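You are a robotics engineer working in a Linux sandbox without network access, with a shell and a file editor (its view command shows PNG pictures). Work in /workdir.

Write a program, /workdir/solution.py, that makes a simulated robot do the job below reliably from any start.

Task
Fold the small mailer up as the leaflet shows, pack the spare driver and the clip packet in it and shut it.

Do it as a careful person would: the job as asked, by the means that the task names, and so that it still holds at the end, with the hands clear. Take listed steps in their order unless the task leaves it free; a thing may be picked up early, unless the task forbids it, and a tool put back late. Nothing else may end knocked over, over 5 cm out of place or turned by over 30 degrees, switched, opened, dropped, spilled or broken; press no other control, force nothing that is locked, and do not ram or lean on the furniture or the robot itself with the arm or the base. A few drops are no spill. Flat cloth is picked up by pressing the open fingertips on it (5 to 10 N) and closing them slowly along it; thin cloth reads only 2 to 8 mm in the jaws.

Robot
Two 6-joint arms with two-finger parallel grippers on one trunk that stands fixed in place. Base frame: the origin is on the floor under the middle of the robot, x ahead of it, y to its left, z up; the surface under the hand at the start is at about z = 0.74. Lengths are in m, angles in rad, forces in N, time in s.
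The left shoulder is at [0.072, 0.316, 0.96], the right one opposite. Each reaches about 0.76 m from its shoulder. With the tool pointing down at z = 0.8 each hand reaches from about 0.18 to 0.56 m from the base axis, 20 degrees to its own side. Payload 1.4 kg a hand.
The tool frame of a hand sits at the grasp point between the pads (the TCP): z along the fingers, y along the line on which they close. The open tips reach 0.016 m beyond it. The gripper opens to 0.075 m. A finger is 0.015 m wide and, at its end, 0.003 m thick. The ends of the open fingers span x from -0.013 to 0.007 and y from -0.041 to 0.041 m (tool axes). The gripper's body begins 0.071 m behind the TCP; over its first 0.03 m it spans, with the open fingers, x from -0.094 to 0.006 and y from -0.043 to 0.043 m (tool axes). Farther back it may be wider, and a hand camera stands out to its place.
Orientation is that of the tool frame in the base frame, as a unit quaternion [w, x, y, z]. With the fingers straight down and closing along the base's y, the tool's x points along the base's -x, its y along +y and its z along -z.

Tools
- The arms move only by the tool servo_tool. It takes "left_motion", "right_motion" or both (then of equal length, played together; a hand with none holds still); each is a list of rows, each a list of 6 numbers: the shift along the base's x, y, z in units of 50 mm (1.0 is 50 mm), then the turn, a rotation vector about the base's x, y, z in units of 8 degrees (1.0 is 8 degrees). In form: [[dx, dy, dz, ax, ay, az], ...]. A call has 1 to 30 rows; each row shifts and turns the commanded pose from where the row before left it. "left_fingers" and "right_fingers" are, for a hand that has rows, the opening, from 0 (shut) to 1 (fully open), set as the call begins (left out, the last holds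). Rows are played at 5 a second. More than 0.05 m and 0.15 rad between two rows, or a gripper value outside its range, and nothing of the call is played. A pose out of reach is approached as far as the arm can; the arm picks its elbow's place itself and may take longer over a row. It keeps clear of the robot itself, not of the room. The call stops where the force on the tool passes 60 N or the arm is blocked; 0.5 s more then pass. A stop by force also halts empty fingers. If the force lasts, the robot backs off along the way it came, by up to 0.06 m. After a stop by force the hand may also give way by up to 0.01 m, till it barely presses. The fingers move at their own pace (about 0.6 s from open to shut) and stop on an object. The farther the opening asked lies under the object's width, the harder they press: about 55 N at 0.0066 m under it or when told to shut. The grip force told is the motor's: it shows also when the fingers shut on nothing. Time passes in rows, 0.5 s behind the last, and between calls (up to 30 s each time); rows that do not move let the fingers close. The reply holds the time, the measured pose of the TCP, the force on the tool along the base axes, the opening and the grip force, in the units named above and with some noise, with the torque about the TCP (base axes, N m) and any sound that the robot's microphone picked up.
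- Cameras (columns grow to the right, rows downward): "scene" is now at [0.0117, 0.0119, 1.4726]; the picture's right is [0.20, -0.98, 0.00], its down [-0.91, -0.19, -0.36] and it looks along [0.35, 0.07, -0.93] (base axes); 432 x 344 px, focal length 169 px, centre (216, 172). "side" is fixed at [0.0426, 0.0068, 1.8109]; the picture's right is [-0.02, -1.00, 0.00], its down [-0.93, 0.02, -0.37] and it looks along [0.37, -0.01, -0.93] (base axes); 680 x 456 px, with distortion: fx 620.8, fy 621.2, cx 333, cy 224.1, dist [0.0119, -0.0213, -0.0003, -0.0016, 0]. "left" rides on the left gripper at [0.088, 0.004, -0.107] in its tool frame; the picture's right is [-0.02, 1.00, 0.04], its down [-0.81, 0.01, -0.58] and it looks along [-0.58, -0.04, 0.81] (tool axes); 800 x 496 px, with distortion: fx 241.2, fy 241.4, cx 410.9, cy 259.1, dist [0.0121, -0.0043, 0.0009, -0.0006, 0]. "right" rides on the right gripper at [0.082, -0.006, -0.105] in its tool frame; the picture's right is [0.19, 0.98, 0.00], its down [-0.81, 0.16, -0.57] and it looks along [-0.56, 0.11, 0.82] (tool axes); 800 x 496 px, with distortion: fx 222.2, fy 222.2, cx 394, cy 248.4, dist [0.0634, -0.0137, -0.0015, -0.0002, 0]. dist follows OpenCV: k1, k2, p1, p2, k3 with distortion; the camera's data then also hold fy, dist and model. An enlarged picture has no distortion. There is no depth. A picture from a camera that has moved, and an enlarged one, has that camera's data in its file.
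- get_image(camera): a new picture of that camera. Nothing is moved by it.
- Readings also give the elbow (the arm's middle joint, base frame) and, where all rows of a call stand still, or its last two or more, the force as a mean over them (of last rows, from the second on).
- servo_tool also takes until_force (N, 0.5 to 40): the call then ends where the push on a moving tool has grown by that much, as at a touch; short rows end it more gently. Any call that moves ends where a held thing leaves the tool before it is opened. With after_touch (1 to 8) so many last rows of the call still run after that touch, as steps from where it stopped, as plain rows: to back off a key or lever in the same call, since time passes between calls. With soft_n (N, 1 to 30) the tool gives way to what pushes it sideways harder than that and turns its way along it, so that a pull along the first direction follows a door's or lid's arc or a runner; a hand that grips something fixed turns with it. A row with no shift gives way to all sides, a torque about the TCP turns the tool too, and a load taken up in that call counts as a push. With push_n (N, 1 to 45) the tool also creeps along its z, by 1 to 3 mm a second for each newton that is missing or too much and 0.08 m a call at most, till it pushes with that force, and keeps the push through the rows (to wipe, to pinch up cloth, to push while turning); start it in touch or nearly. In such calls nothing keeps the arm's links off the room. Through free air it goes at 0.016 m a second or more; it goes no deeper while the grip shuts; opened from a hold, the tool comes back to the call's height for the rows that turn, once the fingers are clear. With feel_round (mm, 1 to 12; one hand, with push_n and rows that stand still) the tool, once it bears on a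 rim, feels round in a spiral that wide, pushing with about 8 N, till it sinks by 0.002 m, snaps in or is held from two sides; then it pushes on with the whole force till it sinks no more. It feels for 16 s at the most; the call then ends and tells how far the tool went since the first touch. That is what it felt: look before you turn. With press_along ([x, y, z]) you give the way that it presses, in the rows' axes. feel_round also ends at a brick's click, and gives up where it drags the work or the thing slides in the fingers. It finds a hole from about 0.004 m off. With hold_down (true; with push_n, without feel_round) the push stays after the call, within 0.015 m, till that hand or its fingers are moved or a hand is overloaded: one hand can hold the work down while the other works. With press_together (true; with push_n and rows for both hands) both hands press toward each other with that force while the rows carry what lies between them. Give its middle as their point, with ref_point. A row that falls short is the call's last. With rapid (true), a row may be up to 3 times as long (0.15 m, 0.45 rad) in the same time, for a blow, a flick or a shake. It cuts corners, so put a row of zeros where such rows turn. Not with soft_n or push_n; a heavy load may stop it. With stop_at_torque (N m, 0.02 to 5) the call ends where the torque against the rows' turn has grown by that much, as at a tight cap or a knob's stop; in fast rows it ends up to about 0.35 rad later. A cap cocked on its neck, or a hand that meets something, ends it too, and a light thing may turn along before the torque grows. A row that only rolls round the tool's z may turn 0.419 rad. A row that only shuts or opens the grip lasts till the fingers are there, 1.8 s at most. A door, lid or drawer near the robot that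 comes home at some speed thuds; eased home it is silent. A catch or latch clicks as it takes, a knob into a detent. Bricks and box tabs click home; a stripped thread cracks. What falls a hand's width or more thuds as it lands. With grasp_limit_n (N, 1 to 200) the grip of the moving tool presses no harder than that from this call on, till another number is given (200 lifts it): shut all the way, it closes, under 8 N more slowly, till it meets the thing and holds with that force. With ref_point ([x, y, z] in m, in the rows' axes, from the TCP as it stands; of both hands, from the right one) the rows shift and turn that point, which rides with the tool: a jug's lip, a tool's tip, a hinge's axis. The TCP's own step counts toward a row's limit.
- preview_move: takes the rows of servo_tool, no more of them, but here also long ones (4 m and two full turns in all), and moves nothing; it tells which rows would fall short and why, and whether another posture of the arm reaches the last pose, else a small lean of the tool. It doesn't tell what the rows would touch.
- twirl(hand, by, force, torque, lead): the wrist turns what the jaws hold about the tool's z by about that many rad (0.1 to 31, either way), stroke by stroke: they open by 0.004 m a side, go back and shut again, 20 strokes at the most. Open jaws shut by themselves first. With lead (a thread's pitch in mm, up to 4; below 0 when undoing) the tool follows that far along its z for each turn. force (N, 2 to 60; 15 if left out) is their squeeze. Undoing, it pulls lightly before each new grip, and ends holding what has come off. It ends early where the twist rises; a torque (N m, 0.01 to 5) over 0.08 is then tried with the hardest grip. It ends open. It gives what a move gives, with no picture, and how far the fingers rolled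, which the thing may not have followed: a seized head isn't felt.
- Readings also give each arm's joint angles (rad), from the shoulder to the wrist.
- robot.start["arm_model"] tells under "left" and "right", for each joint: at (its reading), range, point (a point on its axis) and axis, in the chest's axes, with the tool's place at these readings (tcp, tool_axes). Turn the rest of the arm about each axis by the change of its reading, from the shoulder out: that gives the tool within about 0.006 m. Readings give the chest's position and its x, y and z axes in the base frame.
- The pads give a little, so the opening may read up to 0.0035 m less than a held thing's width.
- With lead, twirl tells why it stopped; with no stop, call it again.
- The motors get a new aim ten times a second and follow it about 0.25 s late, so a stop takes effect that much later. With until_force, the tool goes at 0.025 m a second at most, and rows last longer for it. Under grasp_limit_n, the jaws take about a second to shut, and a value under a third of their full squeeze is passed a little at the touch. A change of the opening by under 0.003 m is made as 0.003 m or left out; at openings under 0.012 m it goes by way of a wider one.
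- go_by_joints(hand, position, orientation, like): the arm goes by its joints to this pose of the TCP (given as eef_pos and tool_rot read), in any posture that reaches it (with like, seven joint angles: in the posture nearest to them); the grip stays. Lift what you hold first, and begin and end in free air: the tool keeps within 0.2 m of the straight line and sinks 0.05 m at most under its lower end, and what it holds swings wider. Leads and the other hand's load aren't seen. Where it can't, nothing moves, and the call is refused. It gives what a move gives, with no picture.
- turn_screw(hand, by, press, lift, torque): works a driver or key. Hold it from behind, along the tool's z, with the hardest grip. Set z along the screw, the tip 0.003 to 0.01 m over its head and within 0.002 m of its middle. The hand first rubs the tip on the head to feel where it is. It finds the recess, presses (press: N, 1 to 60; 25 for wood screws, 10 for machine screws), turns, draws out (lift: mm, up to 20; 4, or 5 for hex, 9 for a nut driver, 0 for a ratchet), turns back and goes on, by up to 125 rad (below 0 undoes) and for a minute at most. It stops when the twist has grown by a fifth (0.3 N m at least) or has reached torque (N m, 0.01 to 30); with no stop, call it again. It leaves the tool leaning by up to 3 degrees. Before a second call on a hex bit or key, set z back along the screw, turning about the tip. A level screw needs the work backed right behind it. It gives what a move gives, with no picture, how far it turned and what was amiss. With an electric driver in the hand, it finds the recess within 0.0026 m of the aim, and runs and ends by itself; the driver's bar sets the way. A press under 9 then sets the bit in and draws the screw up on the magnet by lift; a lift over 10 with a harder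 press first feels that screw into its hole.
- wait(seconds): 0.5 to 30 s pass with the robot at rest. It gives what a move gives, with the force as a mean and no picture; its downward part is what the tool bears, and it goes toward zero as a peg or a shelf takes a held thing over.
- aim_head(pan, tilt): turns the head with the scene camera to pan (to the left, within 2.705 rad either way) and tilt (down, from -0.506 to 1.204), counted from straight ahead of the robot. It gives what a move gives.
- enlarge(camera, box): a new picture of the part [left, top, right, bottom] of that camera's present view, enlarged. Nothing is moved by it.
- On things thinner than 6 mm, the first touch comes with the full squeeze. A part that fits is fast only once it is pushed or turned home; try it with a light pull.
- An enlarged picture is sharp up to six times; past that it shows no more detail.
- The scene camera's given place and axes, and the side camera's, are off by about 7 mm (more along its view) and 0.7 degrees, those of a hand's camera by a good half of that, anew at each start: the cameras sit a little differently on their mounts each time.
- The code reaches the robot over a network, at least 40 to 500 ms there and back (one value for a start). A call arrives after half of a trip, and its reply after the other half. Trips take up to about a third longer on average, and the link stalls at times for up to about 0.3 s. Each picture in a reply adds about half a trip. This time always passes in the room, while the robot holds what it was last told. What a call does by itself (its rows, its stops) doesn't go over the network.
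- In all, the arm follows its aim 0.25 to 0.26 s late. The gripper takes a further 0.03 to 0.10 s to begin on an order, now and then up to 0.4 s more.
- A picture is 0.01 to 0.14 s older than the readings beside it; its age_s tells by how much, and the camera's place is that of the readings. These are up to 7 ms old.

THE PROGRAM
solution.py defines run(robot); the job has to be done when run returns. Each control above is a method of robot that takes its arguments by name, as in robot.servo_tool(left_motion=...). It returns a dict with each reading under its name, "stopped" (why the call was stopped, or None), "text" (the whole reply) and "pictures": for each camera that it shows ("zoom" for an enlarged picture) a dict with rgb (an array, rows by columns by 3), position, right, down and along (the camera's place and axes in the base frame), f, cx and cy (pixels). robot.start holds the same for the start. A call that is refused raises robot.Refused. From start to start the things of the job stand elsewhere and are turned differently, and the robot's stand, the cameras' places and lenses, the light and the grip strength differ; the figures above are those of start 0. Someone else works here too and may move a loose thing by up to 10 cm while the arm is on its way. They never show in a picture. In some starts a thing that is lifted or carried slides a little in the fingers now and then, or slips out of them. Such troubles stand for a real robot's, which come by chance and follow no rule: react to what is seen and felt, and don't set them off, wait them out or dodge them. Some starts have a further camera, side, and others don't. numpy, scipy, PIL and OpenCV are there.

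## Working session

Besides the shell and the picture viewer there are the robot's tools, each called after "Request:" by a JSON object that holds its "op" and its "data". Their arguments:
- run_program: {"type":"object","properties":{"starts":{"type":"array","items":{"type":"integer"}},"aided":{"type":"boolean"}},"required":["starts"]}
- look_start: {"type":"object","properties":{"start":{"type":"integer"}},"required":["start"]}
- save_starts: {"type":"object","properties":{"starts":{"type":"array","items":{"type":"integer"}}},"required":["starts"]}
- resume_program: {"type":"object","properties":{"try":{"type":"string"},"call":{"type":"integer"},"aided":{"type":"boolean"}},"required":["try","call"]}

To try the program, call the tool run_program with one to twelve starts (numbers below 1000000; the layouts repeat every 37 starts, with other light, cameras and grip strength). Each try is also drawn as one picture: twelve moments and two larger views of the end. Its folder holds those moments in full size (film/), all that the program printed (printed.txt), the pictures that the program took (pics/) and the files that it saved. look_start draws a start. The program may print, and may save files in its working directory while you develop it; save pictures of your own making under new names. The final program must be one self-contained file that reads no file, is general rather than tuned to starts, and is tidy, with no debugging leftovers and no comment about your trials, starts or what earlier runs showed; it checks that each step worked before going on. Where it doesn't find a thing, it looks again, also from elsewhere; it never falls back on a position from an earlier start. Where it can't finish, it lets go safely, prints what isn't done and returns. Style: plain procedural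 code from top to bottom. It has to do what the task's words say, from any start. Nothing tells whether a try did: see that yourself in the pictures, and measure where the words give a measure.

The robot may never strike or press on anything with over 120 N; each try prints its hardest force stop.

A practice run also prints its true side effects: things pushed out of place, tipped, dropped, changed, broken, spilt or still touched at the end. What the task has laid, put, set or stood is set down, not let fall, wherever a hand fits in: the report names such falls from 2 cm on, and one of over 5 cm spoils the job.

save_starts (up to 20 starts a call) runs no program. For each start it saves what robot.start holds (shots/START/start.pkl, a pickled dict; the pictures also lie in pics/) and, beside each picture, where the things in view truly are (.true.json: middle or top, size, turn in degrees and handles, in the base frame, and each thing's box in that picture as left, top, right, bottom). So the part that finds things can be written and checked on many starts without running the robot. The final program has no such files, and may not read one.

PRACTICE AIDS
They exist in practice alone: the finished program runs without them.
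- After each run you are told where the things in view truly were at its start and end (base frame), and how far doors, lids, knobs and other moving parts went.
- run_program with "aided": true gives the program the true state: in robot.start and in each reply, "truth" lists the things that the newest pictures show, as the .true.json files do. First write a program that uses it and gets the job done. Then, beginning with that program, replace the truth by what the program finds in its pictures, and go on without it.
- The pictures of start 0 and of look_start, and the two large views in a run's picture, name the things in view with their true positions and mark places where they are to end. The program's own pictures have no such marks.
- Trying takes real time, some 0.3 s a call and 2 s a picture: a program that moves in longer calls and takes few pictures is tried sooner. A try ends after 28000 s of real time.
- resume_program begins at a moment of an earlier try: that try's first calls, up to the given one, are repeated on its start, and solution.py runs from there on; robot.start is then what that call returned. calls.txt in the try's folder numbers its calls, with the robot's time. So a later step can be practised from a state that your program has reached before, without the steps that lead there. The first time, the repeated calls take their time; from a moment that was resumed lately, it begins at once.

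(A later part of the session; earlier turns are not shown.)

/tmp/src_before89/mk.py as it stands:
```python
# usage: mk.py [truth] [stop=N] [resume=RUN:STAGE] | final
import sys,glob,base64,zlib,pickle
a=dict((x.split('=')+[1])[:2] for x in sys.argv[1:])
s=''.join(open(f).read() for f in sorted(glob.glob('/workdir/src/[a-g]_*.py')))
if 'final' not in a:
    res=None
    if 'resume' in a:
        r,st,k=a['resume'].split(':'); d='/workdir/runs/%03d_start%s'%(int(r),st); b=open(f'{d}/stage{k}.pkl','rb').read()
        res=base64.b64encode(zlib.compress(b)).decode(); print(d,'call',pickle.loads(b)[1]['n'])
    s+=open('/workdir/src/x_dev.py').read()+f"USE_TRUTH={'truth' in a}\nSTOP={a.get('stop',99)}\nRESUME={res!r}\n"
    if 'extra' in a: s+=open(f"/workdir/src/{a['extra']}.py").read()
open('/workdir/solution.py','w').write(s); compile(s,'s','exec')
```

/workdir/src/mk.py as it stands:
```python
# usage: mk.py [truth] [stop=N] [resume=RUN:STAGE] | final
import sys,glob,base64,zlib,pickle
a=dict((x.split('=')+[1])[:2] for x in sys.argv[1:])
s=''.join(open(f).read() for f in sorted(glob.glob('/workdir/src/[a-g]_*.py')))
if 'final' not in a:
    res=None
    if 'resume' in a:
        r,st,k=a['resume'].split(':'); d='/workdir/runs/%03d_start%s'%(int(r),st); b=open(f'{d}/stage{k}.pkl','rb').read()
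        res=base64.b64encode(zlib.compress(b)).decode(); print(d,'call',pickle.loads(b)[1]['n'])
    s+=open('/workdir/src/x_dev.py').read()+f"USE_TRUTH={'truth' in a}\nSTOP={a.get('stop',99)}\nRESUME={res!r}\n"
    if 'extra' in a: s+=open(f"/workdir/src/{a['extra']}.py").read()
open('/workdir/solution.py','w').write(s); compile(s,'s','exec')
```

```bash
cd /workdir; python3 src/mk.py
```

```text
(no output)
```

Request:
{"op": "run_program", "data": {"starts": [400,401,402,403,404,405,406,407,408,409,410,411], "aided": true}}

```text
start 400: the program ran to its end; ended at 1177 s after 597 calls; force stops 0; side effects: none; picture: runs/108_start400/film.png
truly, at the start (base frame, m): small mailer middle [0.332, -0.027, 0.742], turned -72.0 degrees; spare driver middle [0.397, 0.271, 0.749], turned -4.0 degrees; small mailer inside top [0.335, -0.026, 0.743], turned -72.0 degrees; clip packet middle [0.438, -0.305, 0.749], turned 51.0 degrees; small mailer left wall top middle [0.286, 0.116, 0.742], turned to -0.0 degrees (shut 90.0, open 0.0); small mailer left inner wall middle [0.277, 0.146, 0.742], turned to -0.0 degrees (shut 90.0, open 0.0); small mailer left outer wall middle [0.296, 0.085, 0.742], turned to -0.0 degrees (shut 90.0, open 0.0); small mailer left back ear middle [0.375, 0.099, 0.742], turned to 0.0 degrees (shut 90.0, open 0.0); small mailer left front ear middle [0.224, 0.052, 0.742], turned to -0.0 degrees (shut 90.0, open 0.0); small mailer left lid wing middle [0.454, 0.115, 0.742], turned to 0.0 degrees (shut 90.0, open 0.0); small mailer back wall middle [0.408, -0.003, 0.742], turned to -0.0 degrees (shut 90.0, open 0.0); small mailer front wall middle [0.255, -0.051, 0.742], turned to 0.0 degrees (shut 90.0, open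 0.0); small mailer lid middle [0.484, 0.021, 0.742], turned to -0.0 degrees (shut 90.0, open 0.0); small mailer tuck flap middle [0.555, 0.044, 0.742], turned to -0.0 degrees (shut 90.0, open 0.0); small mailer right back ear middle [0.439, -0.106, 0.742], turned to 0.0 degrees (shut 90.0, open 0.0); small mailer right outer wall middle [0.367, -0.139, 0.742], turned to -0.0 degrees (shut 90.0, open 0.0)
truly, at the end (base frame, m): small mailer middle [0.415, 0.002, 0.742], turned -91.0 degrees; spare driver middle [0.432, -0.002, 0.752], turned 88.0 degrees; small mailer inside top [0.419, 0.002, 0.743], turned -91.0 degrees; clip packet middle [0.431, 0.005, 0.769], turned 90.0 degrees; small mailer left wall top middle [0.416, 0.087, 0.8], turned to 80.8 degrees (shut 90.0, open 0.0); small mailer right wall top middle [0.415, -0.083, 0.8], turned to 82.3 degrees (shut 90.0, open 0.0); small mailer left front ear middle [0.387, 0.087, 0.77], turned to 89.4 degrees (shut 90.0, open 0.0); small mailer left outer wall middle [0.416, 0.09, 0.771], turned to 89.6 degrees (shut 90.0, open 0.0); small mailer right front ear middle [0.385, -0.083, 0.77], turned to 89.4 degrees (shut 90.0, open 0.0); small mailer right outer wall middle [0.415, -0.087, 0.771], turned to 89.6 degrees (shut 90.0, open 0.0); small mailer left inner wall middle [0.416, 0.083, 0.773], turned to 98.4 degrees (shut 90.0, open 0.0); small mailer left lid wing middle [0.417, 0.079, 0.776], turned to 89.0 degrees (shut 90.0, open 0.0); small mailer right inner wall middle [0.415, -0.079, 0.772], turned to 97.0 degrees (shut 90.0, open 0.0); small mailer right lid wing middle [0.416, -0.075, 0.776], turned to 89.7 degrees (shut 90.0, open 0.0); small mailer left back ear middle [0.445, 0.087, 0.769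], turned to 89.5 degrees (shut 90.0, open 0.0); small mailer right back ear middle [0.443, -0.083, 0.769], turned to 89.5 degrees (shut 90.0, open 0.0)
truly, parts that move: small mailer left wall top turns from 90 (shut) to 0 (open) degrees: -0 at the start, -0 to 99 on the way, 80.8 at the end; small mailer left inner wall turns from 90 (shut) to 0 (open) degrees: -0 at the start, -0 to 110.1 on the way, 98.4 at the end; small mailer left outer wall turns from 90 (shut) to 0 (open) degrees: -0 at the start, -0.1 to 90.5 on the way, 89.6 at the end; small mailer left back ear turns from 90 (shut) to 0 (open) degrees: 0 at the start, -55.2 to 150.2 on the way, 89.5 at the end; small mailer left front ear turns from 90 (shut) to 0 (open) degrees: -0 at the start, -56.6 to 152.4 on the way, 89.4 at the end; small mailer left lid wing turns from 90 (shut) to 0 (open) degrees: 0 at the start, -5.3 to 172 on the way, 89 at the end; small mailer back wall turns from 90 (shut) to 0 (open) degrees: -0 at the start, -0 to 155.4 on the way, 91.3 at the end; small mailer front wall turns from 90 (shut) to 0 (open) degrees: 0 at the start, 0 to 154.3 on the way, 89.1 at the end

start 401: the program ran to its end; ended at 1217 s after 612 calls; force stops 0; side effects: none; picture: runs/108_start401/film.png
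truly, at the start (base frame, m): small mailer middle [0.442, -0.066, 0.747], turned -103.0 degrees; spare driver middle [0.384, 0.377, 0.754], turned -57.0 degrees; small mailer inside top [0.446, -0.067, 0.748], turned -103.0 degrees; clip packet middle [0.483, -0.384, 0.753], turned -95.0 degrees; small mailer right front ear middle [0.341, -0.154, 0.747], turned to -0.0 degrees (shut 90.0, open 0.0); small mailer front wall middle [0.364, -0.049, 0.747], turned to 0.0 degrees (shut 90.0, open 0.0); small mailer right outer wall middle [0.416, -0.181, 0.747], turned to -0.0 degrees (shut 90.0, open 0.0); small mailer right wall top middle [0.409, -0.213, 0.747], turned to -0.0 degrees (shut 90.0, open 0.0); small mailer left front ear middle [0.388, 0.056, 0.747], turned to -0.0 degrees (shut 90.0, open 0.0); small mailer right inner wall middle [0.402, -0.243, 0.747], turned to -0.0 degrees (shut 90.0, open 0.0); small mailer left wall top middle [0.475, 0.08, 0.747], turned to -0.0 degrees (shut 90.0, open 0.0); small mailer left inner wall middle [0.482, 0.111, 0.747], turned to -0.0 degrees (shut 90.0, open 0.0); small mailer left outer wall middle [0.468, 0.048, 0.747], turned to -0.0 degrees (shut 90.0, open 0.0); small mailer right back ear middle [0.496, -0.188, 0.747], turned to 0.0 degrees (shut 90.0, open 0.0); small mailer back wall middle [0.521, -0.084, 0.747], turned to -0.0 degrees (shut 90.0, open 0.0); small mailer left back ear middle [0.542, 0.021, 0.747], turned to 0.0 degrees (shut 90.0, open 0.0)
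truly, at the end (base frame, m): small mailer middle [0.417, -0.003, 0.747], turned -90.0 degrees; spare driver middle [0.431, -0.006, 0.757], turned -92.0 degrees; small mailer inside top [0.421, -0.003, 0.748], turned -90.0 degrees; clip packet middle [0.429, 0.0, 0.773], turned 90.0 degrees; small mailer right wall top middle [0.416, -0.088, 0.805], turned to 82.3 degrees (shut 90.0, open 0.0); small mailer left wall top middle [0.417, 0.083, 0.805], turned to 79.8 degrees (shut 90.0, open 0.0); small mailer right front ear middle [0.387, -0.087, 0.775], turned to 89.4 degrees (shut 90.0, open 0.0); small mailer left front ear middle [0.388, 0.083, 0.775], turned to 89.4 degrees (shut 90.0, open 0.0); small mailer right outer wall middle [0.416, -0.091, 0.776], turned to 89.6 degrees (shut 90.0, open 0.0); small mailer left outer wall middle [0.417, 0.086, 0.776], turned to 89.6 degrees (shut 90.0, open 0.0); small mailer right inner wall middle [0.416, -0.084, 0.778], turned to 96.9 degrees (shut 90.0, open 0.0); small mailer left inner wall middle [0.417, 0.079, 0.778], turned to 99.4 degrees (shut 90.0, open 0.0); small mailer right lid wing middle [0.417, -0.08, 0.781], turned to 89.0 degrees (shut 90.0, open 0.0); small mailer left lid wing middle [0.418, 0.075, 0.781], turned to 89.0 degrees (shut 90.0, open 0.0); small mailer right back ear middle [0.445, -0.088, 0.774], turned to 89.5 degrees (shut 90.0, open 0.0); small mailer left back ear middle [0.446, 0.082, 0.774], turned to 89.5 degrees (shut 90.0, open 0.0)
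truly, parts that move: small mailer right front ear turns from 90 (shut) to 0 (open) degrees: -0 at the start, -57.4 to 154.3 on the way, 89.4 at the end; small mailer front wall turns from 90 (shut) to 0 (open) degrees: 0 at the start, 0 to 154.5 on the way, 89.3 at the end; small mailer right outer wall turns from 90 (shut) to 0 (open) degrees: -0 at the start, -0.1 to 90.5 on the way, 89.6 at the end; small mailer right wall top turns from 90 (shut) to 0 (open) degrees: -0 at the start, -0 to 98.3 on the way, 82.3 at the end; small mailer left front ear turns from 90 (shut) to 0 (open) degrees: -0 at the start, -51.2 to 156.8 on the way, 89.4 at the end; small mailer right inner wall turns from 90 (shut) to 0 (open) degrees: -0 at the start, -0.1 to 110.1 on the way, 96.9 at the end; small mailer left wall top turns from 90 (shut) to 0 (open) degrees: -0 at the start, -0.1 to 99.1 on the way, 79.8 at the end; small mailer left inner wall turns from 90 (shut) to 0 (open) degrees: -0 at the start, -0 to 109.7 on the way, 99.4 at the end

start 402: the program ran to its end; ended at 1333 s after 579 calls; force stops 0; side effects: none; picture: runs/108_start402/film.png
truly, at the start (base frame, m): small mailer middle [0.373, -0.055, 0.74], turned -32.0 degrees; spare driver middle [0.244, 0.314, 0.748], turned 162.0 degrees; small mailer inside top [0.375, -0.051, 0.742], turned -32.0 degrees; clip packet middle [0.496, -0.361, 0.747], turned -90.0 degrees; small mailer left inner wall middle [0.22, 0.042, 0.74], turned to -0.0 degrees (shut 90.0, open 0.0); small mailer left wall top middle [0.247, 0.025, 0.74], turned to -0.0 degrees (shut 90.0, open 0.0); small mailer left back ear middle [0.325, 0.069, 0.74], turned to 0.0 degrees (shut 90.0, open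 0.0); small mailer left outer wall middle [0.274, 0.008, 0.74], turned to -0.0 degrees (shut 90.0, open 0.0); small mailer left lid wing middle [0.376, 0.133, 0.74], turned to 0.0 degrees (shut 90.0, open 0.0); small mailer left front ear middle [0.24, -0.064, 0.74], turned to -0.0 degrees (shut 90.0, open 0.0); small mailer back wall middle [0.416, 0.013, 0.74], turned to -0.0 degrees (shut 90.0, open 0.0); small mailer lid middle [0.458, 0.08, 0.74], turned to -0.0 degrees (shut 90.0, open 0.0); small mailer front wall middle [0.33, -0.123, 0.74], turned to 0.0 degrees (shut 90.0, open 0.0); small mailer tuck flap middle [0.499, 0.143, 0.74], turned to -0.0 degrees (shut 90.0, open 0.0); small mailer right back ear middle [0.506, -0.046, 0.74], turned to 0.0 degrees (shut 90.0, open 0.0); small mailer right lid wing middle [0.541, 0.028, 0.74], turned to 0.0 degrees (shut 90.0, open 0.0)
truly, at the end (base frame, m): small mailer middle [0.421, 0.006, 0.74], turned -89.0 degrees; spare driver middle [0.44, 0.0, 0.751], turned -89.0 degrees; small mailer inside top [0.425, 0.006, 0.742], turned -89.0 degrees; clip packet middle [0.435, 0.005, 0.769], turned 91.0 degrees; small mailer right wall top middle [0.423, -0.079, 0.799], turned to 83.9 degrees (shut 90.0, open 0.0); small mailer left wall top middle [0.42, 0.091, 0.799], turned to 80.5 degrees (shut 90.0, open 0.0); small mailer right front ear middle [0.393, -0.08, 0.768], turned to 89.4 degrees (shut 90.0, open 0.0); small mailer left front ear middle [0.39, 0.09, 0.768], turned to 89.5 degrees (shut 90.0, open 0.0); small mailer right outer wall middle [0.423, -0.083, 0.769], turned to 89.5 degrees (shut 90.0, open 0.0); small mailer left outer wall middle [0.419, 0.094, 0.769], turned to 89.6 degrees (shut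 90.0, open 0.0); small mailer right inner wall middle [0.423, -0.076, 0.771], turned to 95.3 degrees (shut 90.0, open 0.0); small mailer left inner wall middle [0.42, 0.087, 0.771], turned to 98.7 degrees (shut 90.0, open 0.0); small mailer left lid wing middle [0.421, 0.083, 0.775], turned to 89.0 degrees (shut 90.0, open 0.0); small mailer right lid wing middle [0.424, -0.069, 0.775], turned to 96.2 degrees (shut 90.0, open 0.0); small mailer right back ear middle [0.451, -0.079, 0.767], turned to 89.5 degrees (shut 90.0, open 0.0); small mailer left back ear middle [0.448, 0.091, 0.767], turned to 89.5 degrees (shut 90.0, open 0.0)
truly, parts that move: small mailer left inner wall turns from 90 (shut) to 0 (open) degrees: -0 at the start, -0 to 112.7 on the way, 98.7 at the end; small mailer left wall top turns from 90 (shut) to 0 (open) degrees: -0 at the start, -0 to 98.9 on the way, 80.5 at the end; small mailer left back ear turns from 90 (shut) to 0 (open) degrees: 0 at the start, -51.8 to 151.6 on the way, 89.5 at the end; small mailer left outer wall turns from 90 (shut) to 0 (open) degrees: -0 at the start, -0.1 to 90.4 on the way, 89.6 at the end; small mailer left lid wing turns from 90 (shut) to 0 (open) degrees: 0 at the start, -6.4 to 172 on the way, 89 at the end; small mailer left front ear turns from 90 (shut) to 0 (open) degrees: -0 at the start, -55.9 to 157.5 on the way, 89.5 at the end; small mailer back wall turns from 90 (shut) to 0 (open) degrees: -0 at the start, -0 to 154.3 on the way, 91.2 at the end; small mailer lid turns from 90 (shut) to 0 (open) degrees: -0 at the start, -2 to 91.5 on the way, 91.5 at the end

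start 403: the program ran to its end; ended at 1168 s after 589 calls; force stops 0; side effects: none; picture: runs/108_start403/film.png
truly, at the start (base frame, m): small mailer middle [0.463, -0.103, 0.751], turned 138.0 degrees; spare driver middle [0.517, -0.371, 0.759], turned -140.0 degrees; small mailer inside top [0.461, -0.106, 0.753], turned 138.0 degrees; clip packet middle [0.43, 0.157, 0.758], turned 5.0 degrees; small mailer tuck flap middle [0.305, -0.276, 0.751], turned to -0.0 degrees (shut 90.0, open 0.0); small mailer left lid wing middle [0.428, -0.287, 0.751], turned to 0.0 degrees (shut 90.0, open 0.0); small mailer lid middle [0.356, -0.221, 0.751], turned to -0.0 degrees (shut 90.0, open 0.0); small mailer right inner wall middle [0.329, 0.019, 0.751], turned to -0.0 degrees (shut 90.0, open 0.0)
truly, at the end (base frame, m): small mailer middle [0.411, -0.003, 0.751], turned -91.0 degrees; spare driver middle [0.422, 0.0, 0.762], turned -89.0 degrees; small mailer inside top [0.415, -0.003, 0.753], turned -91.0 degrees; clip packet middle [0.425, -0.008, 0.779], turned -90.0 degrees; small mailer right wall top middle [0.409, -0.088, 0.81], turned to 85.0 degrees (shut 90.0, open 0.0); small mailer left wall top middle [0.412, 0.083, 0.81], turned to 85.4 degrees (shut 90.0, open 0.0); small mailer right front ear middle [0.38, -0.087, 0.779], turned to 89.4 degrees (shut 90.0, open 0.0); small mailer left front ear middle [0.383, 0.083, 0.779], turned to 89.4 degrees (shut 90.0, open 0.0); small mailer right outer wall middle [0.409, -0.091, 0.78], turned to 89.5 degrees (shut 90.0, open 0.0); small mailer left outer wall middle [0.412, 0.086, 0.78], turned to 89.5 degrees (shut 90.0, open 0.0); small mailer right inner wall middle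 [0.409, -0.084, 0.782], turned to 94.3 degrees (shut 90.0, open 0.0); small mailer left inner wall middle [0.412, 0.079, 0.782], turned to 93.8 degrees (shut 90.0, open 0.0); small mailer right lid wing middle [0.411, -0.078, 0.786], turned to 93.3 degrees (shut 90.0, open 0.0); small mailer left lid wing middle [0.413, 0.075, 0.786], turned to 89.0 degrees (shut 90.0, open 0.0); small mailer right back ear middle [0.438, -0.088, 0.778], turned to 89.5 degrees (shut 90.0, open 0.0); small mailer left back ear middle [0.441, 0.082, 0.778], turned to 89.5 degrees (shut 90.0, open 0.0)
truly, parts that move: small mailer tuck flap turns from 90 (shut) to 0 (open) degrees: -0 at the start, -0 to 118 on the way, 88 at the end; small mailer left lid wing turns from 90 (shut) to 0 (open) degrees: 0 at the start, 0 to 172 on the way, 89 at the end; small mailer lid turns from 90 (shut) to 0 (open) degrees: -0 at the start, -0.9 to 91.5 on the way, 91.5 at the end; small mailer right inner wall turns from 90 (shut) to 0 (open) degrees: -0 at the start, -0 to 111.1 on the way, 94.3 at the end; small mailer right lid wing turns from 90 (shut) to 0 (open) degrees: 0 at the start, -1.2 to 172 on the way, 93.3 at the end; small mailer left back ear turns from 90 (shut) to 0 (open) degrees: 0 at the start, -37.9 to 149.8 on the way, 89.5 at the end; small mailer back wall turns from 90 (shut) to 0 (open) degrees: -0 at the start, -0 to 151.5 on the way, 91.2 at the end; small mailer right back ear turns from 90 (shut) to 0 (open) degrees: 0 at the start, -37.9 to 148.4 on the way, 89.5 at the end

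start 404: the program ran to its end; ended at 1248 s after 637 calls; force stops 0; side effects: none; picture: runs/108_start404/film.png
truly, at the start (base frame, m): small mailer middle [0.457, -0.079, 0.737], turned 38.0 degrees; spare driver middle [0.515, 0.268, 0.744], turned -76.0 degrees; small mailer inside top [0.454, -0.075, 0.738], turned 38.0 degrees; clip packet middle [0.361, -0.307, 0.743], turned -32.0 degrees; small mailer lid middle [0.359, 0.048, 0.737], turned to -0.0 degrees (shut 90.0, open 0.0); small mailer tuck flap middle [0.313, 0.107, 0.737], turned to -0.0 degrees (shut 90.0, open 0.0); small mailer left lid wing middle [0.281, -0.012, 0.737], turned to 0.0 degrees (shut 90.0, open 0.0); small mailer back wall middle [0.407, -0.015, 0.737], turned to -0.0 degrees (shut 90.0, open 0.0); small mailer right lid wing middle [0.436, 0.108, 0.737], turned to 0.0 degrees (shut 90.0, open 0.0); small mailer left back ear middle [0.323, -0.082, 0.737], turned to 0.0 degrees (shut 90.0, open 0.0); small mailer right back ear middle [0.493, 0.05, 0.737], turned to 0.0 degrees (shut 90.0, open 0.0); small mailer left outer wall middle [0.364, -0.151, 0.737], turned to -0.0 degrees (shut 90.0, open 0.0); small mailer left wall top middle [0.338, -0.17, 0.737], turned to -0.0 degrees (shut 90.0, open 0.0); small mailer right outer wall middle [0.549, -0.007, 0.737], turned to -0.0 degrees (shut 90.0, open 0.0); small mailer left inner wall middle [0.313, -0.19, 0.737], turned to -0.0 degrees (shut 90.0, open 0.0); small mailer right wall top middle [0.575, 0.013, 0.737], turned to -0.0 degrees (shut 90.0, open 0.0)
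truly, at the end (base frame, m): small mailer middle [0.422, 0.001, 0.737], turned -95.0 degrees; spare driver middle [0.439, -0.002, 0.747], turned 85.0 degrees; small mailer inside top [0.426, 0.001, 0.738], turned -95.0 degrees; clip packet middle [0.436, -0.001, 0.764], turned -95.0 degrees; small mailer right wall top middle [0.414, -0.084, 0.795], turned to 85.3 degrees (shut 90.0, open 0.0); small mailer left wall top middle [0.429, 0.086, 0.795], turned to 86.6 degrees (shut 90.0, open 0.0); small mailer right front ear middle [0.384, -0.081, 0.765], turned to 89.4 degrees (shut 90.0, open 0.0); small mailer right outer wall middle [0.413, -0.087, 0.766], turned to 89.5 degrees (shut 90.0, open 0.0); small mailer left front ear middle [0.4, 0.088, 0.765], turned to 89.4 degrees (shut 90.0, open 0.0); small mailer right inner wall middle [0.414, -0.08, 0.767], turned to 94.0 degrees (shut 90.0, open 0.0); small mailer right lid wing middle [0.415, -0.076, 0.772], turned to 90.0 degrees (shut 90.0, open 0.0); small mailer left outer wall middle [0.43, 0.089, 0.766], turned to 89.5 degrees (shut 90.0, open 0.0); small mailer left inner wall middle [0.429, 0.082, 0.767], turned to 92.7 degrees (shut 90.0, open 0.0); small mailer left lid wing middle [0.43, 0.078, 0.772], turned to 89.8 degrees (shut 90.0, open 0.0); small mailer left back ear middle [0.458, 0.083, 0.764], turned to 89.5 degrees (shut 90.0, open 0.0); small mailer lid middle [0.422, 0.001, 0.793], turned to 91.5 degrees (shut 90.0, open 0.0)
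truly, parts that move: small mailer lid turns from 90 (shut) to 0 (open) degrees: -0 at the start, -4.5 to 91.5 on the way, 91.5 at the end; small mailer tuck flap turns from 90 (shut) to 0 (open) degrees: -0 at the start, -0 to 117.6 on the way, 88.1 at the end; small mailer left lid wing turns from 90 (shut) to 0 (open) degrees: 0 at the start, -5.3 to 172 on the way, 89.8 at the end; small mailer back wall turns from 90 (shut) to 0 (open) degrees: -0 at the start, -0 to 156.4 on the way, 91.2 at the end; small mailer right lid wing turns from 90 (shut) to 0 (open) degrees: 0 at the start, -1.1 to 172 on the way, 90 at the end; small mailer left back ear turns from 90 (shut) to 0 (open) degrees: 0 at the start, -55.5 to 151.1 on the way, 89.5 at the end; small mailer right back ear turns from 90 (shut) to 0 (open) degrees: 0 at the start, -55.5 to 152.3 on the way, 89.5 at the end; small mailer left outer wall turns from 90 (shut) to 0 (open) degrees: -0 at the start, -0.1 to 90.4 on the way, 89.5 at the end

start 405: the program ran to its end; ended at 1242 s after 616 calls; force stops 0; side effects: none; picture: runs/108_start405/film.png
truly, at the start (base frame, m): small mailer middle [0.504, 0.011, 0.733], turned 109.0 degrees; spare driver middle [0.578, -0.269, 0.741], turned -138.0 degrees; small mailer inside top [0.501, 0.009, 0.734], turned 109.0 degrees; clip packet middle [0.379, 0.263, 0.739], turned -113.0 degrees; small mailer right lid wing middle [0.321, 0.051, 0.733], turned to 0.0 degrees (shut 90.0, open 0.0); small mailer right back ear middle [0.394, 0.086, 0.733], turned to 0.0 degrees (shut 90.0, open 0.0); small mailer right inner wall middle [0.445, 0.182, 0.733], turned to -0.0 degrees (shut 90.0, open 0.0); small mailer right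 wall top middle [0.455, 0.152, 0.733], turned to -0.0 degrees (shut 90.0, open 0.0); small mailer right outer wall middle [0.466, 0.122, 0.733], turned to -0.0 degrees (shut 90.0, open 0.0); small mailer lid middle [0.354, -0.042, 0.733], turned to -0.0 degrees (shut 90.0, open 0.0); small mailer back wall middle [0.428, -0.016, 0.733], turned to -0.0 degrees (shut 90.0, open 0.0); small mailer tuck flap middle [0.283, -0.067, 0.733], turned to -0.0 degrees (shut 90.0, open 0.0); small mailer right front ear middle [0.544, 0.138, 0.733], turned to -0.0 degrees (shut 90.0, open 0.0); small mailer left lid wing middle [0.386, -0.135, 0.733], turned to 0.0 degrees (shut 90.0, open 0.0); small mailer front wall middle [0.58, 0.037, 0.733], turned to 0.0 degrees (shut 90.0, open 0.0); small mailer left back ear middle [0.465, -0.117, 0.733], turned to 0.0 degrees (shut 90.0, open 0.0)
truly, at the end (base frame, m): small mailer middle [0.414, 0.004, 0.733], turned -92.0 degrees; spare driver middle [0.43, 0.011, 0.743], turned -88.0 degrees; small mailer inside top [0.418, 0.004, 0.734], turned -92.0 degrees; clip packet middle [0.43, 0.002, 0.761], turned 89.0 degrees; small mailer left wall top middle [0.417, 0.09, 0.791], turned to 83.0 degrees (shut 90.0, open 0.0); small mailer left front ear middle [0.388, 0.09, 0.761], turned to 89.4 degrees (shut 90.0, open 0.0); small mailer right wall top middle [0.411, -0.081, 0.791], turned to 80.0 degrees (shut 90.0, open 0.0); small mailer left outer wall middle [0.417, 0.093, 0.762], turned to 89.6 degrees (shut 90.0, open 0.0); small mailer left inner wall middle [0.417, 0.086, 0.763], turned to 96.3 degrees (shut 90.0, open 0.0); small mailer right front ear middle [0.382, -0.08, 0.761], turned to 89.4 degrees (shut 90.0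, open 0.0); small mailer left lid wing middle [0.418, 0.082, 0.767], turned to 89.0 degrees (shut 90.0, open 0.0); small mailer right outer wall middle [0.411, -0.084, 0.762], turned to 89.6 degrees (shut 90.0, open 0.0); small mailer right inner wall middle [0.412, -0.077, 0.764], turned to 99.2 degrees (shut 90.0, open 0.0); small mailer left back ear middle [0.446, 0.088, 0.76], turned to 89.5 degrees (shut 90.0, open 0.0); small mailer right lid wing middle [0.413, -0.073, 0.767], turned to 89.0 degrees (shut 90.0, open 0.0); small mailer right back ear middle [0.44, -0.082, 0.76], turned to 89.5 degrees (shut 90.0, open 0.0)
truly, parts that move: small mailer right lid wing turns from 90 (shut) to 0 (open) degrees: 0 at the start, -0.7 to 172 on the way, 89 at the end; small mailer right back ear turns from 90 (shut) to 0 (open) degrees: 0 at the start, -70.3 to 148.6 on the way, 89.5 at the end; small mailer right inner wall turns from 90 (shut) to 0 (open) degrees: -0 at the start, -0 to 110.8 on the way, 99.2 at the end; small mailer right wall top turns from 90 (shut) to 0 (open) degrees: -0 at the start, -0 to 99 on the way, 80 at the end; small mailer right outer wall turns from 90 (shut) to 0 (open) degrees: -0 at the start, -1 to 90.4 on the way, 89.6 at the end; small mailer lid turns from 90 (shut) to 0 (open) degrees: -0 at the start, -8.8 to 91.5 on the way, 91.5 at the end; small mailer back wall turns from 90 (shut) to 0 (open) degrees: -0 at the start, -0 to 160.2 on the way, 91.2 at the end; small mailer tuck flap turns from 90 (shut) to 0 (open) degrees: -0 at the start, -0 to 117.4 on the way, 88 at the end

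start 406: the program ran to its end; ended at 1454 s after 645 calls; force stops 0; side effects: none; picture: runs/108_start406/film.png
truly, at the start (base frame, m): small mailer middle [0.525, 0.038, 0.743], turned 127.0 degrees; spare driver middle [0.521, 0.315, 0.75], turned -170.0 degrees; small mailer inside top [0.521, 0.036, 0.745], turned 127.0 degrees; clip packet middle [0.635, -0.209, 0.75], turned 171.0 degrees; small mailer right inner wall middle [0.415, 0.183, 0.743], turned to 0.0 degrees (shut 90.0, open 0.0); small mailer right wall top middle [0.434, 0.158, 0.743], turned to -0.0 degrees (shut 90.0, open 0.0); small mailer right outer wall middle [0.454, 0.132, 0.743], turned to -0.0 degrees (shut 90.0, open 0.0); small mailer right back ear middle [0.397, 0.076, 0.743], turned to 0.0 degrees (shut 90.0, open 0.0); small mailer right front ear middle [0.523, 0.172, 0.743], turned to -0.0 degrees (shut 90.0, open 0.0); small mailer right lid wing middle [0.338, 0.02, 0.743], turned to 0.0 degrees (shut 90.0, open 0.0); small mailer back wall middle [0.46, -0.01, 0.743], turned to -0.0 degrees (shut 90.0, open 0.0); small mailer front wall middle [0.589, 0.087, 0.743], turned to 0.0 degrees (shut 90.0, open 0.0); small mailer lid middle [0.398, -0.058, 0.743], turned to -0.0 degrees (shut 90.0, open 0.0); small mailer tuck flap middle [0.338, -0.103, 0.743], turned to -0.0 degrees (shut 90.0, open 0.0); small mailer left back ear middle [0.527, -0.095, 0.743], turned to 0.0 degrees (shut 90.0, open 0.0); small mailer left outer wall middle [0.596, -0.055, 0.743], turned to -0.0 degrees (shut 90.0, open 0.0)
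truly, at the end (base frame, m): small mailer middle [0.448, 0.0, 0.743], turned -93.0 degrees; spare driver middle [0.464, -0.005, 0.753], turned 87.0 degrees; small mailer inside top [0.452, 0.0, 0.745], turned -93.0 degrees; clip packet middle [0.463, 0.001, 0.77], turned 84.0 degrees; small mailer right wall top middle [0.444, -0.085, 0.802], turned to 85.6 degrees (shut 90.0, open 0.0); small mailer right front ear middle [0.414, -0.084, 0.771], turned to 89.4 degrees (shut 90.0, open 0.0); small mailer left wall top middle [0.451, 0.085, 0.802], turned to 81.7 degrees (shut 90.0, open 0.0); small mailer right outer wall middle [0.444, -0.088, 0.773], turned to 89.5 degrees (shut 90.0, open 0.0); small mailer left front ear middle [0.422, 0.087, 0.771], turned to 89.4 degrees (shut 90.0, open 0.0); small mailer right inner wall middle [0.444, -0.081, 0.774], turned to 93.6 degrees (shut 90.0, open 0.0); small mailer left outer wall middle [0.451, 0.089, 0.773], turned to 89.6 degrees (shut 90.0, open 0.0); small mailer right lid wing middle [0.445, -0.075, 0.778], turned to 93.6 degrees (shut 90.0, open 0.0); small mailer left inner wall middle [0.451, 0.082, 0.774], turned to 97.5 degrees (shut 90.0, open 0.0); small mailer right back ear middle [0.472, -0.086, 0.771], turned to 89.5 degrees (shut 90.0, open 0.0); small mailer left lid wing middle [0.452, 0.077, 0.778], turned to 89.0 degrees (shut 90.0, open 0.0); small mailer left back ear middle [0.48, 0.084, 0.771], turned to 89.5 degrees (shut 90.0, open 0.0)
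truly, parts that move: small mailer right inner wall turns from 90 (shut) to 0 (open) degrees: 0 at the start, -0.1 to 109.3 on the way, 93.6 at the end; small mailer right wall top turns from 90 (shut) to 0 (open) degrees: -0 at the start, -0 to 98.8 on the way, 85.6 at the end; small mailer right outer wall turns from 90 (shut) to 0 (open) degrees: -0 at the start, -0.9 to 90.4 on the way, 89.5 at the end; small mailer right back ear turns from 90 (shut) to 0 (open) degrees: 0 at the start, -48.1 to 149.5 on the way, 89.5 at the end; small mailer right front ear turns from 90 (shut) to 0 (open) degrees: -0 at the start, -55.3 to 158.3 on the way, 89.4 at the end; small mailer right lid wing turns from 90 (shut) to 0 (open) degrees: 0 at the start, -0.9 to 172 on the way, 93.6 at the end; small mailer back wall turns from 90 (shut) to 0 (open) degrees: -0 at the start, -0 to 154.4 on the way, 91.2 at the end; small mailer front wall turns from 90 (shut) to 0 (open) degrees: 0 at the start, 0 to 153.9 on the way, 89.3 at the end

start 407: the program ran to its end; ended at 1287 s after 593 calls; force stops 0; side effects: none; picture: runs/108_start407/film.png
truly, at the start (base frame, m): small mailer middle [0.383, 0.188, 0.741], turned 150.0 degrees; spare driver middle [0.456, -0.223, 0.748], turned -79.0 degrees; small mailer inside top [0.381, 0.185, 0.743], turned 150.0 degrees; clip packet middle [0.469, 0.362, 0.749], turned 50.0 degrees; small mailer right outer wall middle [0.282, 0.248, 0.741], turned to -0.0 degrees (shut 90.0, open 0.0); small mailer right wall top middle [0.254, 0.264, 0.741], turned to -0.0 degrees (shut 90.0, open 0.0); small mailer right front ear middle [0.331, 0.311, 0.741], turned to -0.0 degrees (shut 90.0, open 0.0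); small mailer right back ear middle [0.25, 0.174, 0.741], turned to 0.0 degrees (shut 90.0, open 0.0); small mailer right inner wall middle [0.227, 0.28, 0.741], turned to -0.0 degrees (shut 90.0, open 0.0); small mailer front wall middle [0.424, 0.257, 0.741], turned to 0.0 degrees (shut 90.0, open 0.0); small mailer back wall middle [0.342, 0.118, 0.741], turned to -0.0 degrees (shut 90.0, open 0.0); small mailer right lid wing middle [0.218, 0.1, 0.741], turned to 0.0 degrees (shut 90.0, open 0.0); small mailer lid middle [0.302, 0.05, 0.741], turned to -0.0 degrees (shut 90.0, open 0.0); small mailer left outer wall middle [0.484, 0.128, 0.741], turned to -0.0 degrees (shut 90.0, open 0.0); small mailer left front ear middle [0.516, 0.202, 0.741], turned to -0.0 degrees (shut 90.0, open 0.0); small mailer left back ear middle [0.436, 0.065, 0.741], turned to 0.0 degrees (shut 90.0, open 0.0)
truly, at the end (base frame, m): small mailer middle [0.416, 0.009, 0.741], turned -92.0 degrees; spare driver middle [0.431, 0.01, 0.751], turned -90.0 degrees; small mailer inside top [0.42, 0.009, 0.743], turned -92.0 degrees; clip packet middle [0.43, 0.006, 0.769], turned -91.0 degrees; small mailer left wall top middle [0.418, 0.094, 0.8], turned to 81.3 degrees (shut 90.0, open 0.0); small mailer right wall top middle [0.413, -0.076, 0.8], turned to 82.3 degrees (shut 90.0, open 0.0); small mailer left front ear middle [0.389, 0.095, 0.769], turned to 89.4 degrees (shut 90.0, open 0.0); small mailer left outer wall middle [0.418, 0.098, 0.771], turned to 89.6 degrees (shut 90.0, open 0.0); small mailer right front ear middle [0.384, -0.075, 0.769], turned to 89.4 degrees (shut 90.0, open 0.0); small mailer left inner wall middle [0.418, 0.091, 0.772], turned to 97.9 degrees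 (shut 90.0, open 0.0); small mailer right outer wall middle [0.413, -0.079, 0.771], turned to 89.6 degrees (shut 90.0, open 0.0); small mailer left lid wing middle [0.419, 0.086, 0.776], turned to 89.0 degrees (shut 90.0, open 0.0); small mailer right inner wall middle [0.413, -0.072, 0.772], turned to 96.9 degrees (shut 90.0, open 0.0); small mailer right lid wing middle [0.415, -0.068, 0.776], turned to 89.0 degrees (shut 90.0, open 0.0); small mailer left back ear middle [0.447, 0.093, 0.769], turned to 89.5 degrees (shut 90.0, open 0.0); small mailer right back ear middle [0.442, -0.077, 0.769], turned to 89.5 degrees (shut 90.0, open 0.0)
truly, parts that move: small mailer right outer wall turns from 90 (shut) to 0 (open) degrees: -0 at the start, -0.1 to 90.4 on the way, 89.6 at the end; small mailer right wall top turns from 90 (shut) to 0 (open) degrees: -0 at the start, -0 to 99.1 on the way, 82.3 at the end; small mailer right front ear turns from 90 (shut) to 0 (open) degrees: -0 at the start, -54.1 to 150.8 on the way, 89.4 at the end; small mailer right back ear turns from 90 (shut) to 0 (open) degrees: 0 at the start, -69.2 to 154.1 on the way, 89.5 at the end; small mailer right inner wall turns from 90 (shut) to 0 (open) degrees: -0 at the start, -0.4 to 110.9 on the way, 96.9 at the end; small mailer front wall turns from 90 (shut) to 0 (open) degrees: 0 at the start, 0 to 153.5 on the way, 89.3 at the end; small mailer back wall turns from 90 (shut) to 0 (open) degrees: -0 at the start, -0 to 159.8 on the way, 91.2 at the end; small mailer right lid wing turns from 90 (shut) to 0 (open) degrees: 0 at the start, -1.3 to 172 on the way, 89 at the end

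start 408: the program ran to its end; ended at 1381 s after 604 calls; force stops 0; side effects: none; picture: runs/108_start408/film.png
truly, at the start (base frame, m): small mailer middle [0.487, -0.094, 0.75], turned 32.0 degrees; spare driver middle [0.335, 0.222, 0.758], turned 110.0 degrees; small mailer inside top [0.485, -0.091, 0.751], turned 32.0 degrees; clip packet middle [0.334, -0.402, 0.756], turned -163.0 degrees; small mailer left lid wing middle [0.32, -0.009, 0.75], turned to 0.0 degrees (shut 90.0, open 0.0); small mailer left back ear middle [0.354, -0.083, 0.75], turned to 0.0 degrees (shut 90.0, open 0.0); small mailer left inner wall middle [0.332, -0.189, 0.75], turned to -0.0 degrees (shut 90.0, open 0.0); small mailer tuck flap middle [0.364, 0.106, 0.75], turned to -0.0 degrees (shut 90.0, open 0.0); small mailer lid middle [0.404, 0.042, 0.75], turned to -0.0 degrees (shut 90.0, open 0.0); small mailer left wall top middle [0.359, -0.173, 0.75], turned to -0.0 degrees (shut 90.0, open 0.0); small mailer left outer wall middle [0.387, -0.156, 0.75], turned to -0.0 degrees (shut 90.0, open 0.0); small mailer left front ear middle [0.437, -0.218, 0.75], turned to -0.0 degrees (shut 90.0, open 0.0); small mailer back wall middle [0.445, -0.025, 0.75], turned to -0.0 degrees (shut 90.0, open 0.0); small mailer right lid wing middle [0.487, 0.093, 0.75], turned to 0.0 degrees (shut 90.0, open 0.0); small mailer front wall middle [0.529, -0.163, 0.75], turned to 0.0 degrees (shut 90.0, open 0.0); small mailer right back ear middle [0.537, 0.029, 0.75], turned to 0.0 degrees (shut 90.0, open 0.0)
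truly, at the end (base frame, m): small mailer middle [0.414, 0.002, 0.75], turned -87.0 degrees; spare driver middle [0.43, -0.002, 0.761], turned -88.0 degrees; small mailer left wall top middle [0.41, 0.087, 0.809], turned to 81.8 degrees (shut 90.0, open 0.0); small mailer right wall top middle [0.418, -0.083, 0.808], turned to 84.0 degrees (shut 90.0, open 0.0); small mailer right front ear middle [0.389, -0.084, 0.778], turned to 89.4 degrees (shut 90.0, open 0.0); small mailer left front ear middle [0.381, 0.086, 0.778], turned to 89.4 degrees (shut 90.0, open 0.0); small mailer left outer wall middle [0.41, 0.091, 0.779], turned to 89.6 degrees (shut 90.0, open 0.0); small mailer right outer wall middle [0.419, -0.086, 0.779], turned to 89.5 degrees (shut 90.0, open 0.0); small mailer left inner wall middle [0.41, 0.084, 0.781], turned to 97.4 degrees (shut 90.0, open 0.0); small mailer right inner wall middle [0.418, -0.079, 0.781], turned to 95.2 degrees (shut 90.0, open 0.0); small mailer left lid wing middle [0.411, 0.08, 0.785], turned to 89.0 degrees (shut 90.0, open 0.0); small mailer right lid wing middle [0.419, -0.073, 0.785], turned to 94.3 degrees (shut 90.0, open 0.0); small mailer left back ear middle [0.438, 0.089, 0.777], turned to 89.5 degrees (shut 90.0, open 0.0); small mailer right back ear middle [0.447, -0.081, 0.777], turned to 89.5 degrees (shut 90.0, open 0.0); small mailer lid middle [0.415, 0.002, 0.806], turned to 91.5 degrees (shut 90.0, open 0.0); small mailer front wall middle [0.362, 0.0, 0.779], turned to 89.3 degrees (shut 90.0, open 0.0)
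truly, parts that move: small mailer left lid wing turns from 90 (shut) to 0 (open) degrees: 0 at the start, -8.7 to 172 on the way, 89 at the end; small mailer left back ear turns from 90 (shut) to 0 (open) degrees: 0 at the start, -69.8 to 159.3 on the way, 89.5 at the end; small mailer left inner wall turns from 90 (shut) to 0 (open) degrees: -0 at the start, -0 to 110.4 on the way, 97.4 at the end; small mailer tuck flap turns from 90 (shut) to 0 (open) degrees: -0 at the start, -0 to 119.4 on the way, 88.1 at the end; small mailer lid turns from 90 (shut) to 0 (open) degrees: -0 at the start, -9.9 to 91.5 on the way, 91.5 at the end; small mailer left wall top turns from 90 (shut) to 0 (open) degrees: -0 at the start, -0 to 98.7 on the way, 81.8 at the end; small mailer left outer wall turns from 90 (shut) to 0 (open) degrees: -0 at the start, -0.1 to 90.5 on the way, 89.6 at the end; small mailer left front ear turns from 90 (shut) to 0 (open) degrees: -0 at the start, -54.5 to 157.9 on the way, 89.4 at the end

start 409: the program ran to its end; ended at 1343 s after 641 calls; force stops 0; side effects: none; picture: runs/108_start409/film.png
truly, at the start (base frame, m): small mailer middle [0.415, -0.206, 0.749], turned -147.0 degrees; spare driver middle [0.423, -0.486, 0.757], turned -98.0 degrees; small mailer inside top [0.417, -0.21, 0.75], turned -147.0 degrees; clip packet middle [0.427, 0.168, 0.755], turned -52.0 degrees; small mailer right inner wall middle [0.263, -0.306, 0.749], turned to -0.0 degrees (shut 90.0, open 0.0); small mailer right wall top middle [0.289, -0.289, 0.749], turned to -0.0 degrees (shut 90.0, open 0.0); small mailer right back ear middle [0.368, -0.332, 0.749], turned to 0.0 degrees (shut 90.0, open 0.0); small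 mailer right lid wing middle [0.42, -0.394, 0.749], turned to 0.0 degrees (shut 90.0, open 0.0); small mailer right outer wall middle [0.316, -0.271, 0.749], turned to -0.0 degrees (shut 90.0, open 0.0); small mailer right front ear middle [0.281, -0.199, 0.749], turned to -0.0 degrees (shut 90.0, open 0.0); small mailer lid middle [0.502, -0.34, 0.749], turned to -0.0 degrees (shut 90.0, open 0.0); small mailer back wall middle [0.459, -0.274, 0.749], turned to -0.0 degrees (shut 90.0, open 0.0); small mailer tuck flap middle [0.543, -0.402, 0.749], turned to -0.0 degrees (shut 90.0, open 0.0)
truly, at the end (base frame, m): small mailer middle [0.411, 0.01, 0.749], turned -91.0 degrees; spare driver middle [0.429, 0.012, 0.76], turned 90.0 degrees; small mailer inside top [0.415, 0.01, 0.75], turned -91.0 degrees; clip packet middle [0.425, 0.006, 0.776], turned 91.0 degrees; small mailer left wall top middle [0.412, 0.096, 0.807], turned to 88.7 degrees (shut 90.0, open 0.0); small mailer right wall top middle [0.41, -0.075, 0.807], turned to 85.6 degrees (shut 90.0, open 0.0); small mailer left front ear middle [0.382, 0.096, 0.777], turned to 89.4 degrees (shut 90.0, open 0.0); small mailer left outer wall middle [0.412, 0.099, 0.778], turned to 89.5 degrees (shut 90.0, open 0.0); small mailer right front ear middle [0.38, -0.074, 0.777], turned to 89.4 degrees (shut 90.0, open 0.0); small mailer left inner wall middle [0.412, 0.092, 0.779], turned to 90.6 degrees (shut 90.0, open 0.0); small mailer left lid wing middle [0.413, 0.088, 0.783], turned to 89.0 degrees (shut 90.0, open 0.0); small mailer right outer wall middle [0.41, -0.078, 0.778], turned to 89.5 degrees (shut 90.0, open 0.0); small mailer right inner wall middle [0.41, -0.071, 0.779], turned to 93.7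 degrees (shut 90.0, open 0.0); small mailer left back ear middle [0.44, 0.095, 0.776], turned to 89.5 degrees (shut 90.0, open 0.0); small mailer right lid wing middle [0.411, -0.062, 0.784], turned to 103.2 degrees (shut 90.0, open 0.0); small mailer right back ear middle [0.438, -0.075, 0.776], turned to 89.5 degrees (shut 90.0, open 0.0)
truly, parts that move: small mailer right inner wall turns from 90 (shut) to 0 (open) degrees: -0 at the start, -0.3 to 111.2 on the way, 93.7 at the end; small mailer right wall top turns from 90 (shut) to 0 (open) degrees: -0 at the start, -0 to 98.5 on the way, 85.6 at the end; small mailer right back ear turns from 90 (shut) to 0 (open) degrees: 0 at the start, -17.7 to 150.2 on the way, 89.5 at the end; small mailer right lid wing turns from 90 (shut) to 0 (open) degrees: 0 at the start, -0.7 to 172 on the way, 103.2 at the end; small mailer right outer wall turns from 90 (shut) to 0 (open) degrees: -0 at the start, -0.1 to 90.5 on the way, 89.5 at the end; small mailer right front ear turns from 90 (shut) to 0 (open) degrees: -0 at the start, -60.5 to 158.4 on the way, 89.4 at the end; small mailer lid turns from 90 (shut) to 0 (open) degrees: -0 at the start, -1.1 to 91.5 on the way, 91.5 at the end; small mailer back wall turns from 90 (shut) to 0 (open) degrees: -0 at the start, -0 to 145.5 on the way, 91.1 at the end

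start 410: the program ran to its end; ended at 1347 s after 621 calls; force stops 0; side effects: none; picture: runs/108_start410/film.png
truly, at the start (base frame, m): small mailer middle [0.515, -0.053, 0.74], turned 86.0 degrees; spare driver middle [0.337, -0.386, 0.747], turned -141.0 degrees; small mailer inside top [0.511, -0.052, 0.741], turned 86.0 degrees; clip packet middle [0.39, 0.242, 0.746], turned -104.0 degrees; small mailer left lid wing middle [0.349, -0.139, 0.74], turned to 0.0 degrees (shut 90.0, open 0.0); small mailer right lid wing middle [0.363, 0.057, 0.74], turned to 0.0 degrees (shut 90.0, open 0.0); small mailer left back ear middle [0.428, -0.154, 0.74], turned to 0.0 degrees (shut 90.0, open 0.0); small mailer right back ear middle [0.444, 0.06, 0.74], turned to 0.0 degrees (shut 90.0, open 0.0); small mailer lid middle [0.356, -0.041, 0.74], turned to -0.0 degrees (shut 90.0, open 0.0); small mailer tuck flap middle [0.281, -0.036, 0.74], turned to -0.0 degrees (shut 90.0, open 0.0); small mailer back wall middle [0.435, -0.047, 0.74], turned to -0.0 degrees (shut 90.0, open 0.0); small mailer left outer wall middle [0.507, -0.17, 0.74], turned to -0.0 degrees (shut 90.0, open 0.0); small mailer left wall top middle [0.504, -0.202, 0.74], turned to -0.0 degrees (shut 90.0, open 0.0); small mailer left inner wall middle [0.502, -0.234, 0.74], turned to -0.0 degrees (shut 90.0, open 0.0); small mailer right wall top middle [0.526, 0.097, 0.74], turned to -0.0 degrees (shut 90.0, open 0.0); small mailer right outer wall middle [0.524, 0.065, 0.74], turned to -0.0 degrees (shut 90.0, open 0.0)
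truly, at the end (base frame, m): small mailer middle [0.423, 0.001, 0.74], turned -90.0 degrees; spare driver middle [0.436, 0.007, 0.75], turned -89.0 degrees; small mailer inside top [0.427, 0.001, 0.741], turned -90.0 degrees; clip packet middle [0.436, 0.0, 0.766], turned 90.0 degrees; small mailer left wall top middle [0.422, 0.086, 0.798], turned to 82.4 degrees (shut 90.0, open 0.0); small mailer right wall top middle [0.423, -0.084, 0.798], turned to 80.7 degrees (shut 90.0, open 0.0); small mailer left front ear middle [0.393, 0.086, 0.768], turned to 89.4 degrees (shut 90.0, open 0.0); small mailer right front ear middle [0.394, -0.084, 0.768], turned to 89.4 degrees (shut 90.0, open 0.0); small mailer left outer wall middle [0.422, 0.09, 0.769], turned to 89.6 degrees (shut 90.0, open 0.0); small mailer right outer wall middle [0.423, -0.087, 0.769], turned to 89.6 degrees (shut 90.0, open 0.0); small mailer left inner wall middle [0.423, 0.083, 0.77], turned to 96.8 degrees (shut 90.0, open 0.0); small mailer left lid wing middle [0.424, 0.078, 0.774], turned to 89.0 degrees (shut 90.0, open 0.0); small mailer right inner wall middle [0.423, -0.08, 0.771], turned to 98.5 degrees (shut 90.0, open 0.0); small mailer right lid wing middle [0.424, -0.076, 0.774], turned to 89.6 degrees (shut 90.0, open 0.0); small mailer left back ear middle [0.451, 0.086, 0.767], turned to 89.5 degrees (shut 90.0, open 0.0); small mailer right back ear middle [0.452, -0.084, 0.767], turned to 89.5 degrees (shut 90.0, open 0.0)
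truly, parts that move: small mailer left lid wing turns from 90 (shut) to 0 (open) degrees: 0 at the start, -8 to 172 on the way, 89 at the end; small mailer right lid wing turns from 90 (shut) to 0 (open) degrees: 0 at the start, -0.2 to 172 on the way, 89.6 at the end; small mailer left back ear turns from 90 (shut) to 0 (open) degrees: 0 at the start, -62.8 to 155.2 on the way, 89.5 at the end; small mailer right back ear turns from 90 (shut) to 0 (open) degrees: 0 at the start, -62.8 to 153.3 on the way, 89.5 at the end; small mailer lid turns from 90 (shut) to 0 (open) degrees: -0 at the start, -6 to 91.4 on the way, 91.4 at the end; small mailer tuck flap turns from 90 (shut) to 0 (open) degrees: -0 at the start, -0 to 116.2 on the way, 88.1 at the end; small mailer back wall turns from 90 (shut) to 0 (open) degrees: -0 at the start, -0 to 157.7 on the way, 91.2 at the end; small mailer left outer wall turns from 90 (shut) to 0 (open) degrees: -0 at the start, -0.1 to 90.4 on the way, 89.6 at the end

start 411: the program ran to its end; ended at 1224 s after 603 calls; force stops 0; side effects: none; picture: runs/108_start411/film.png
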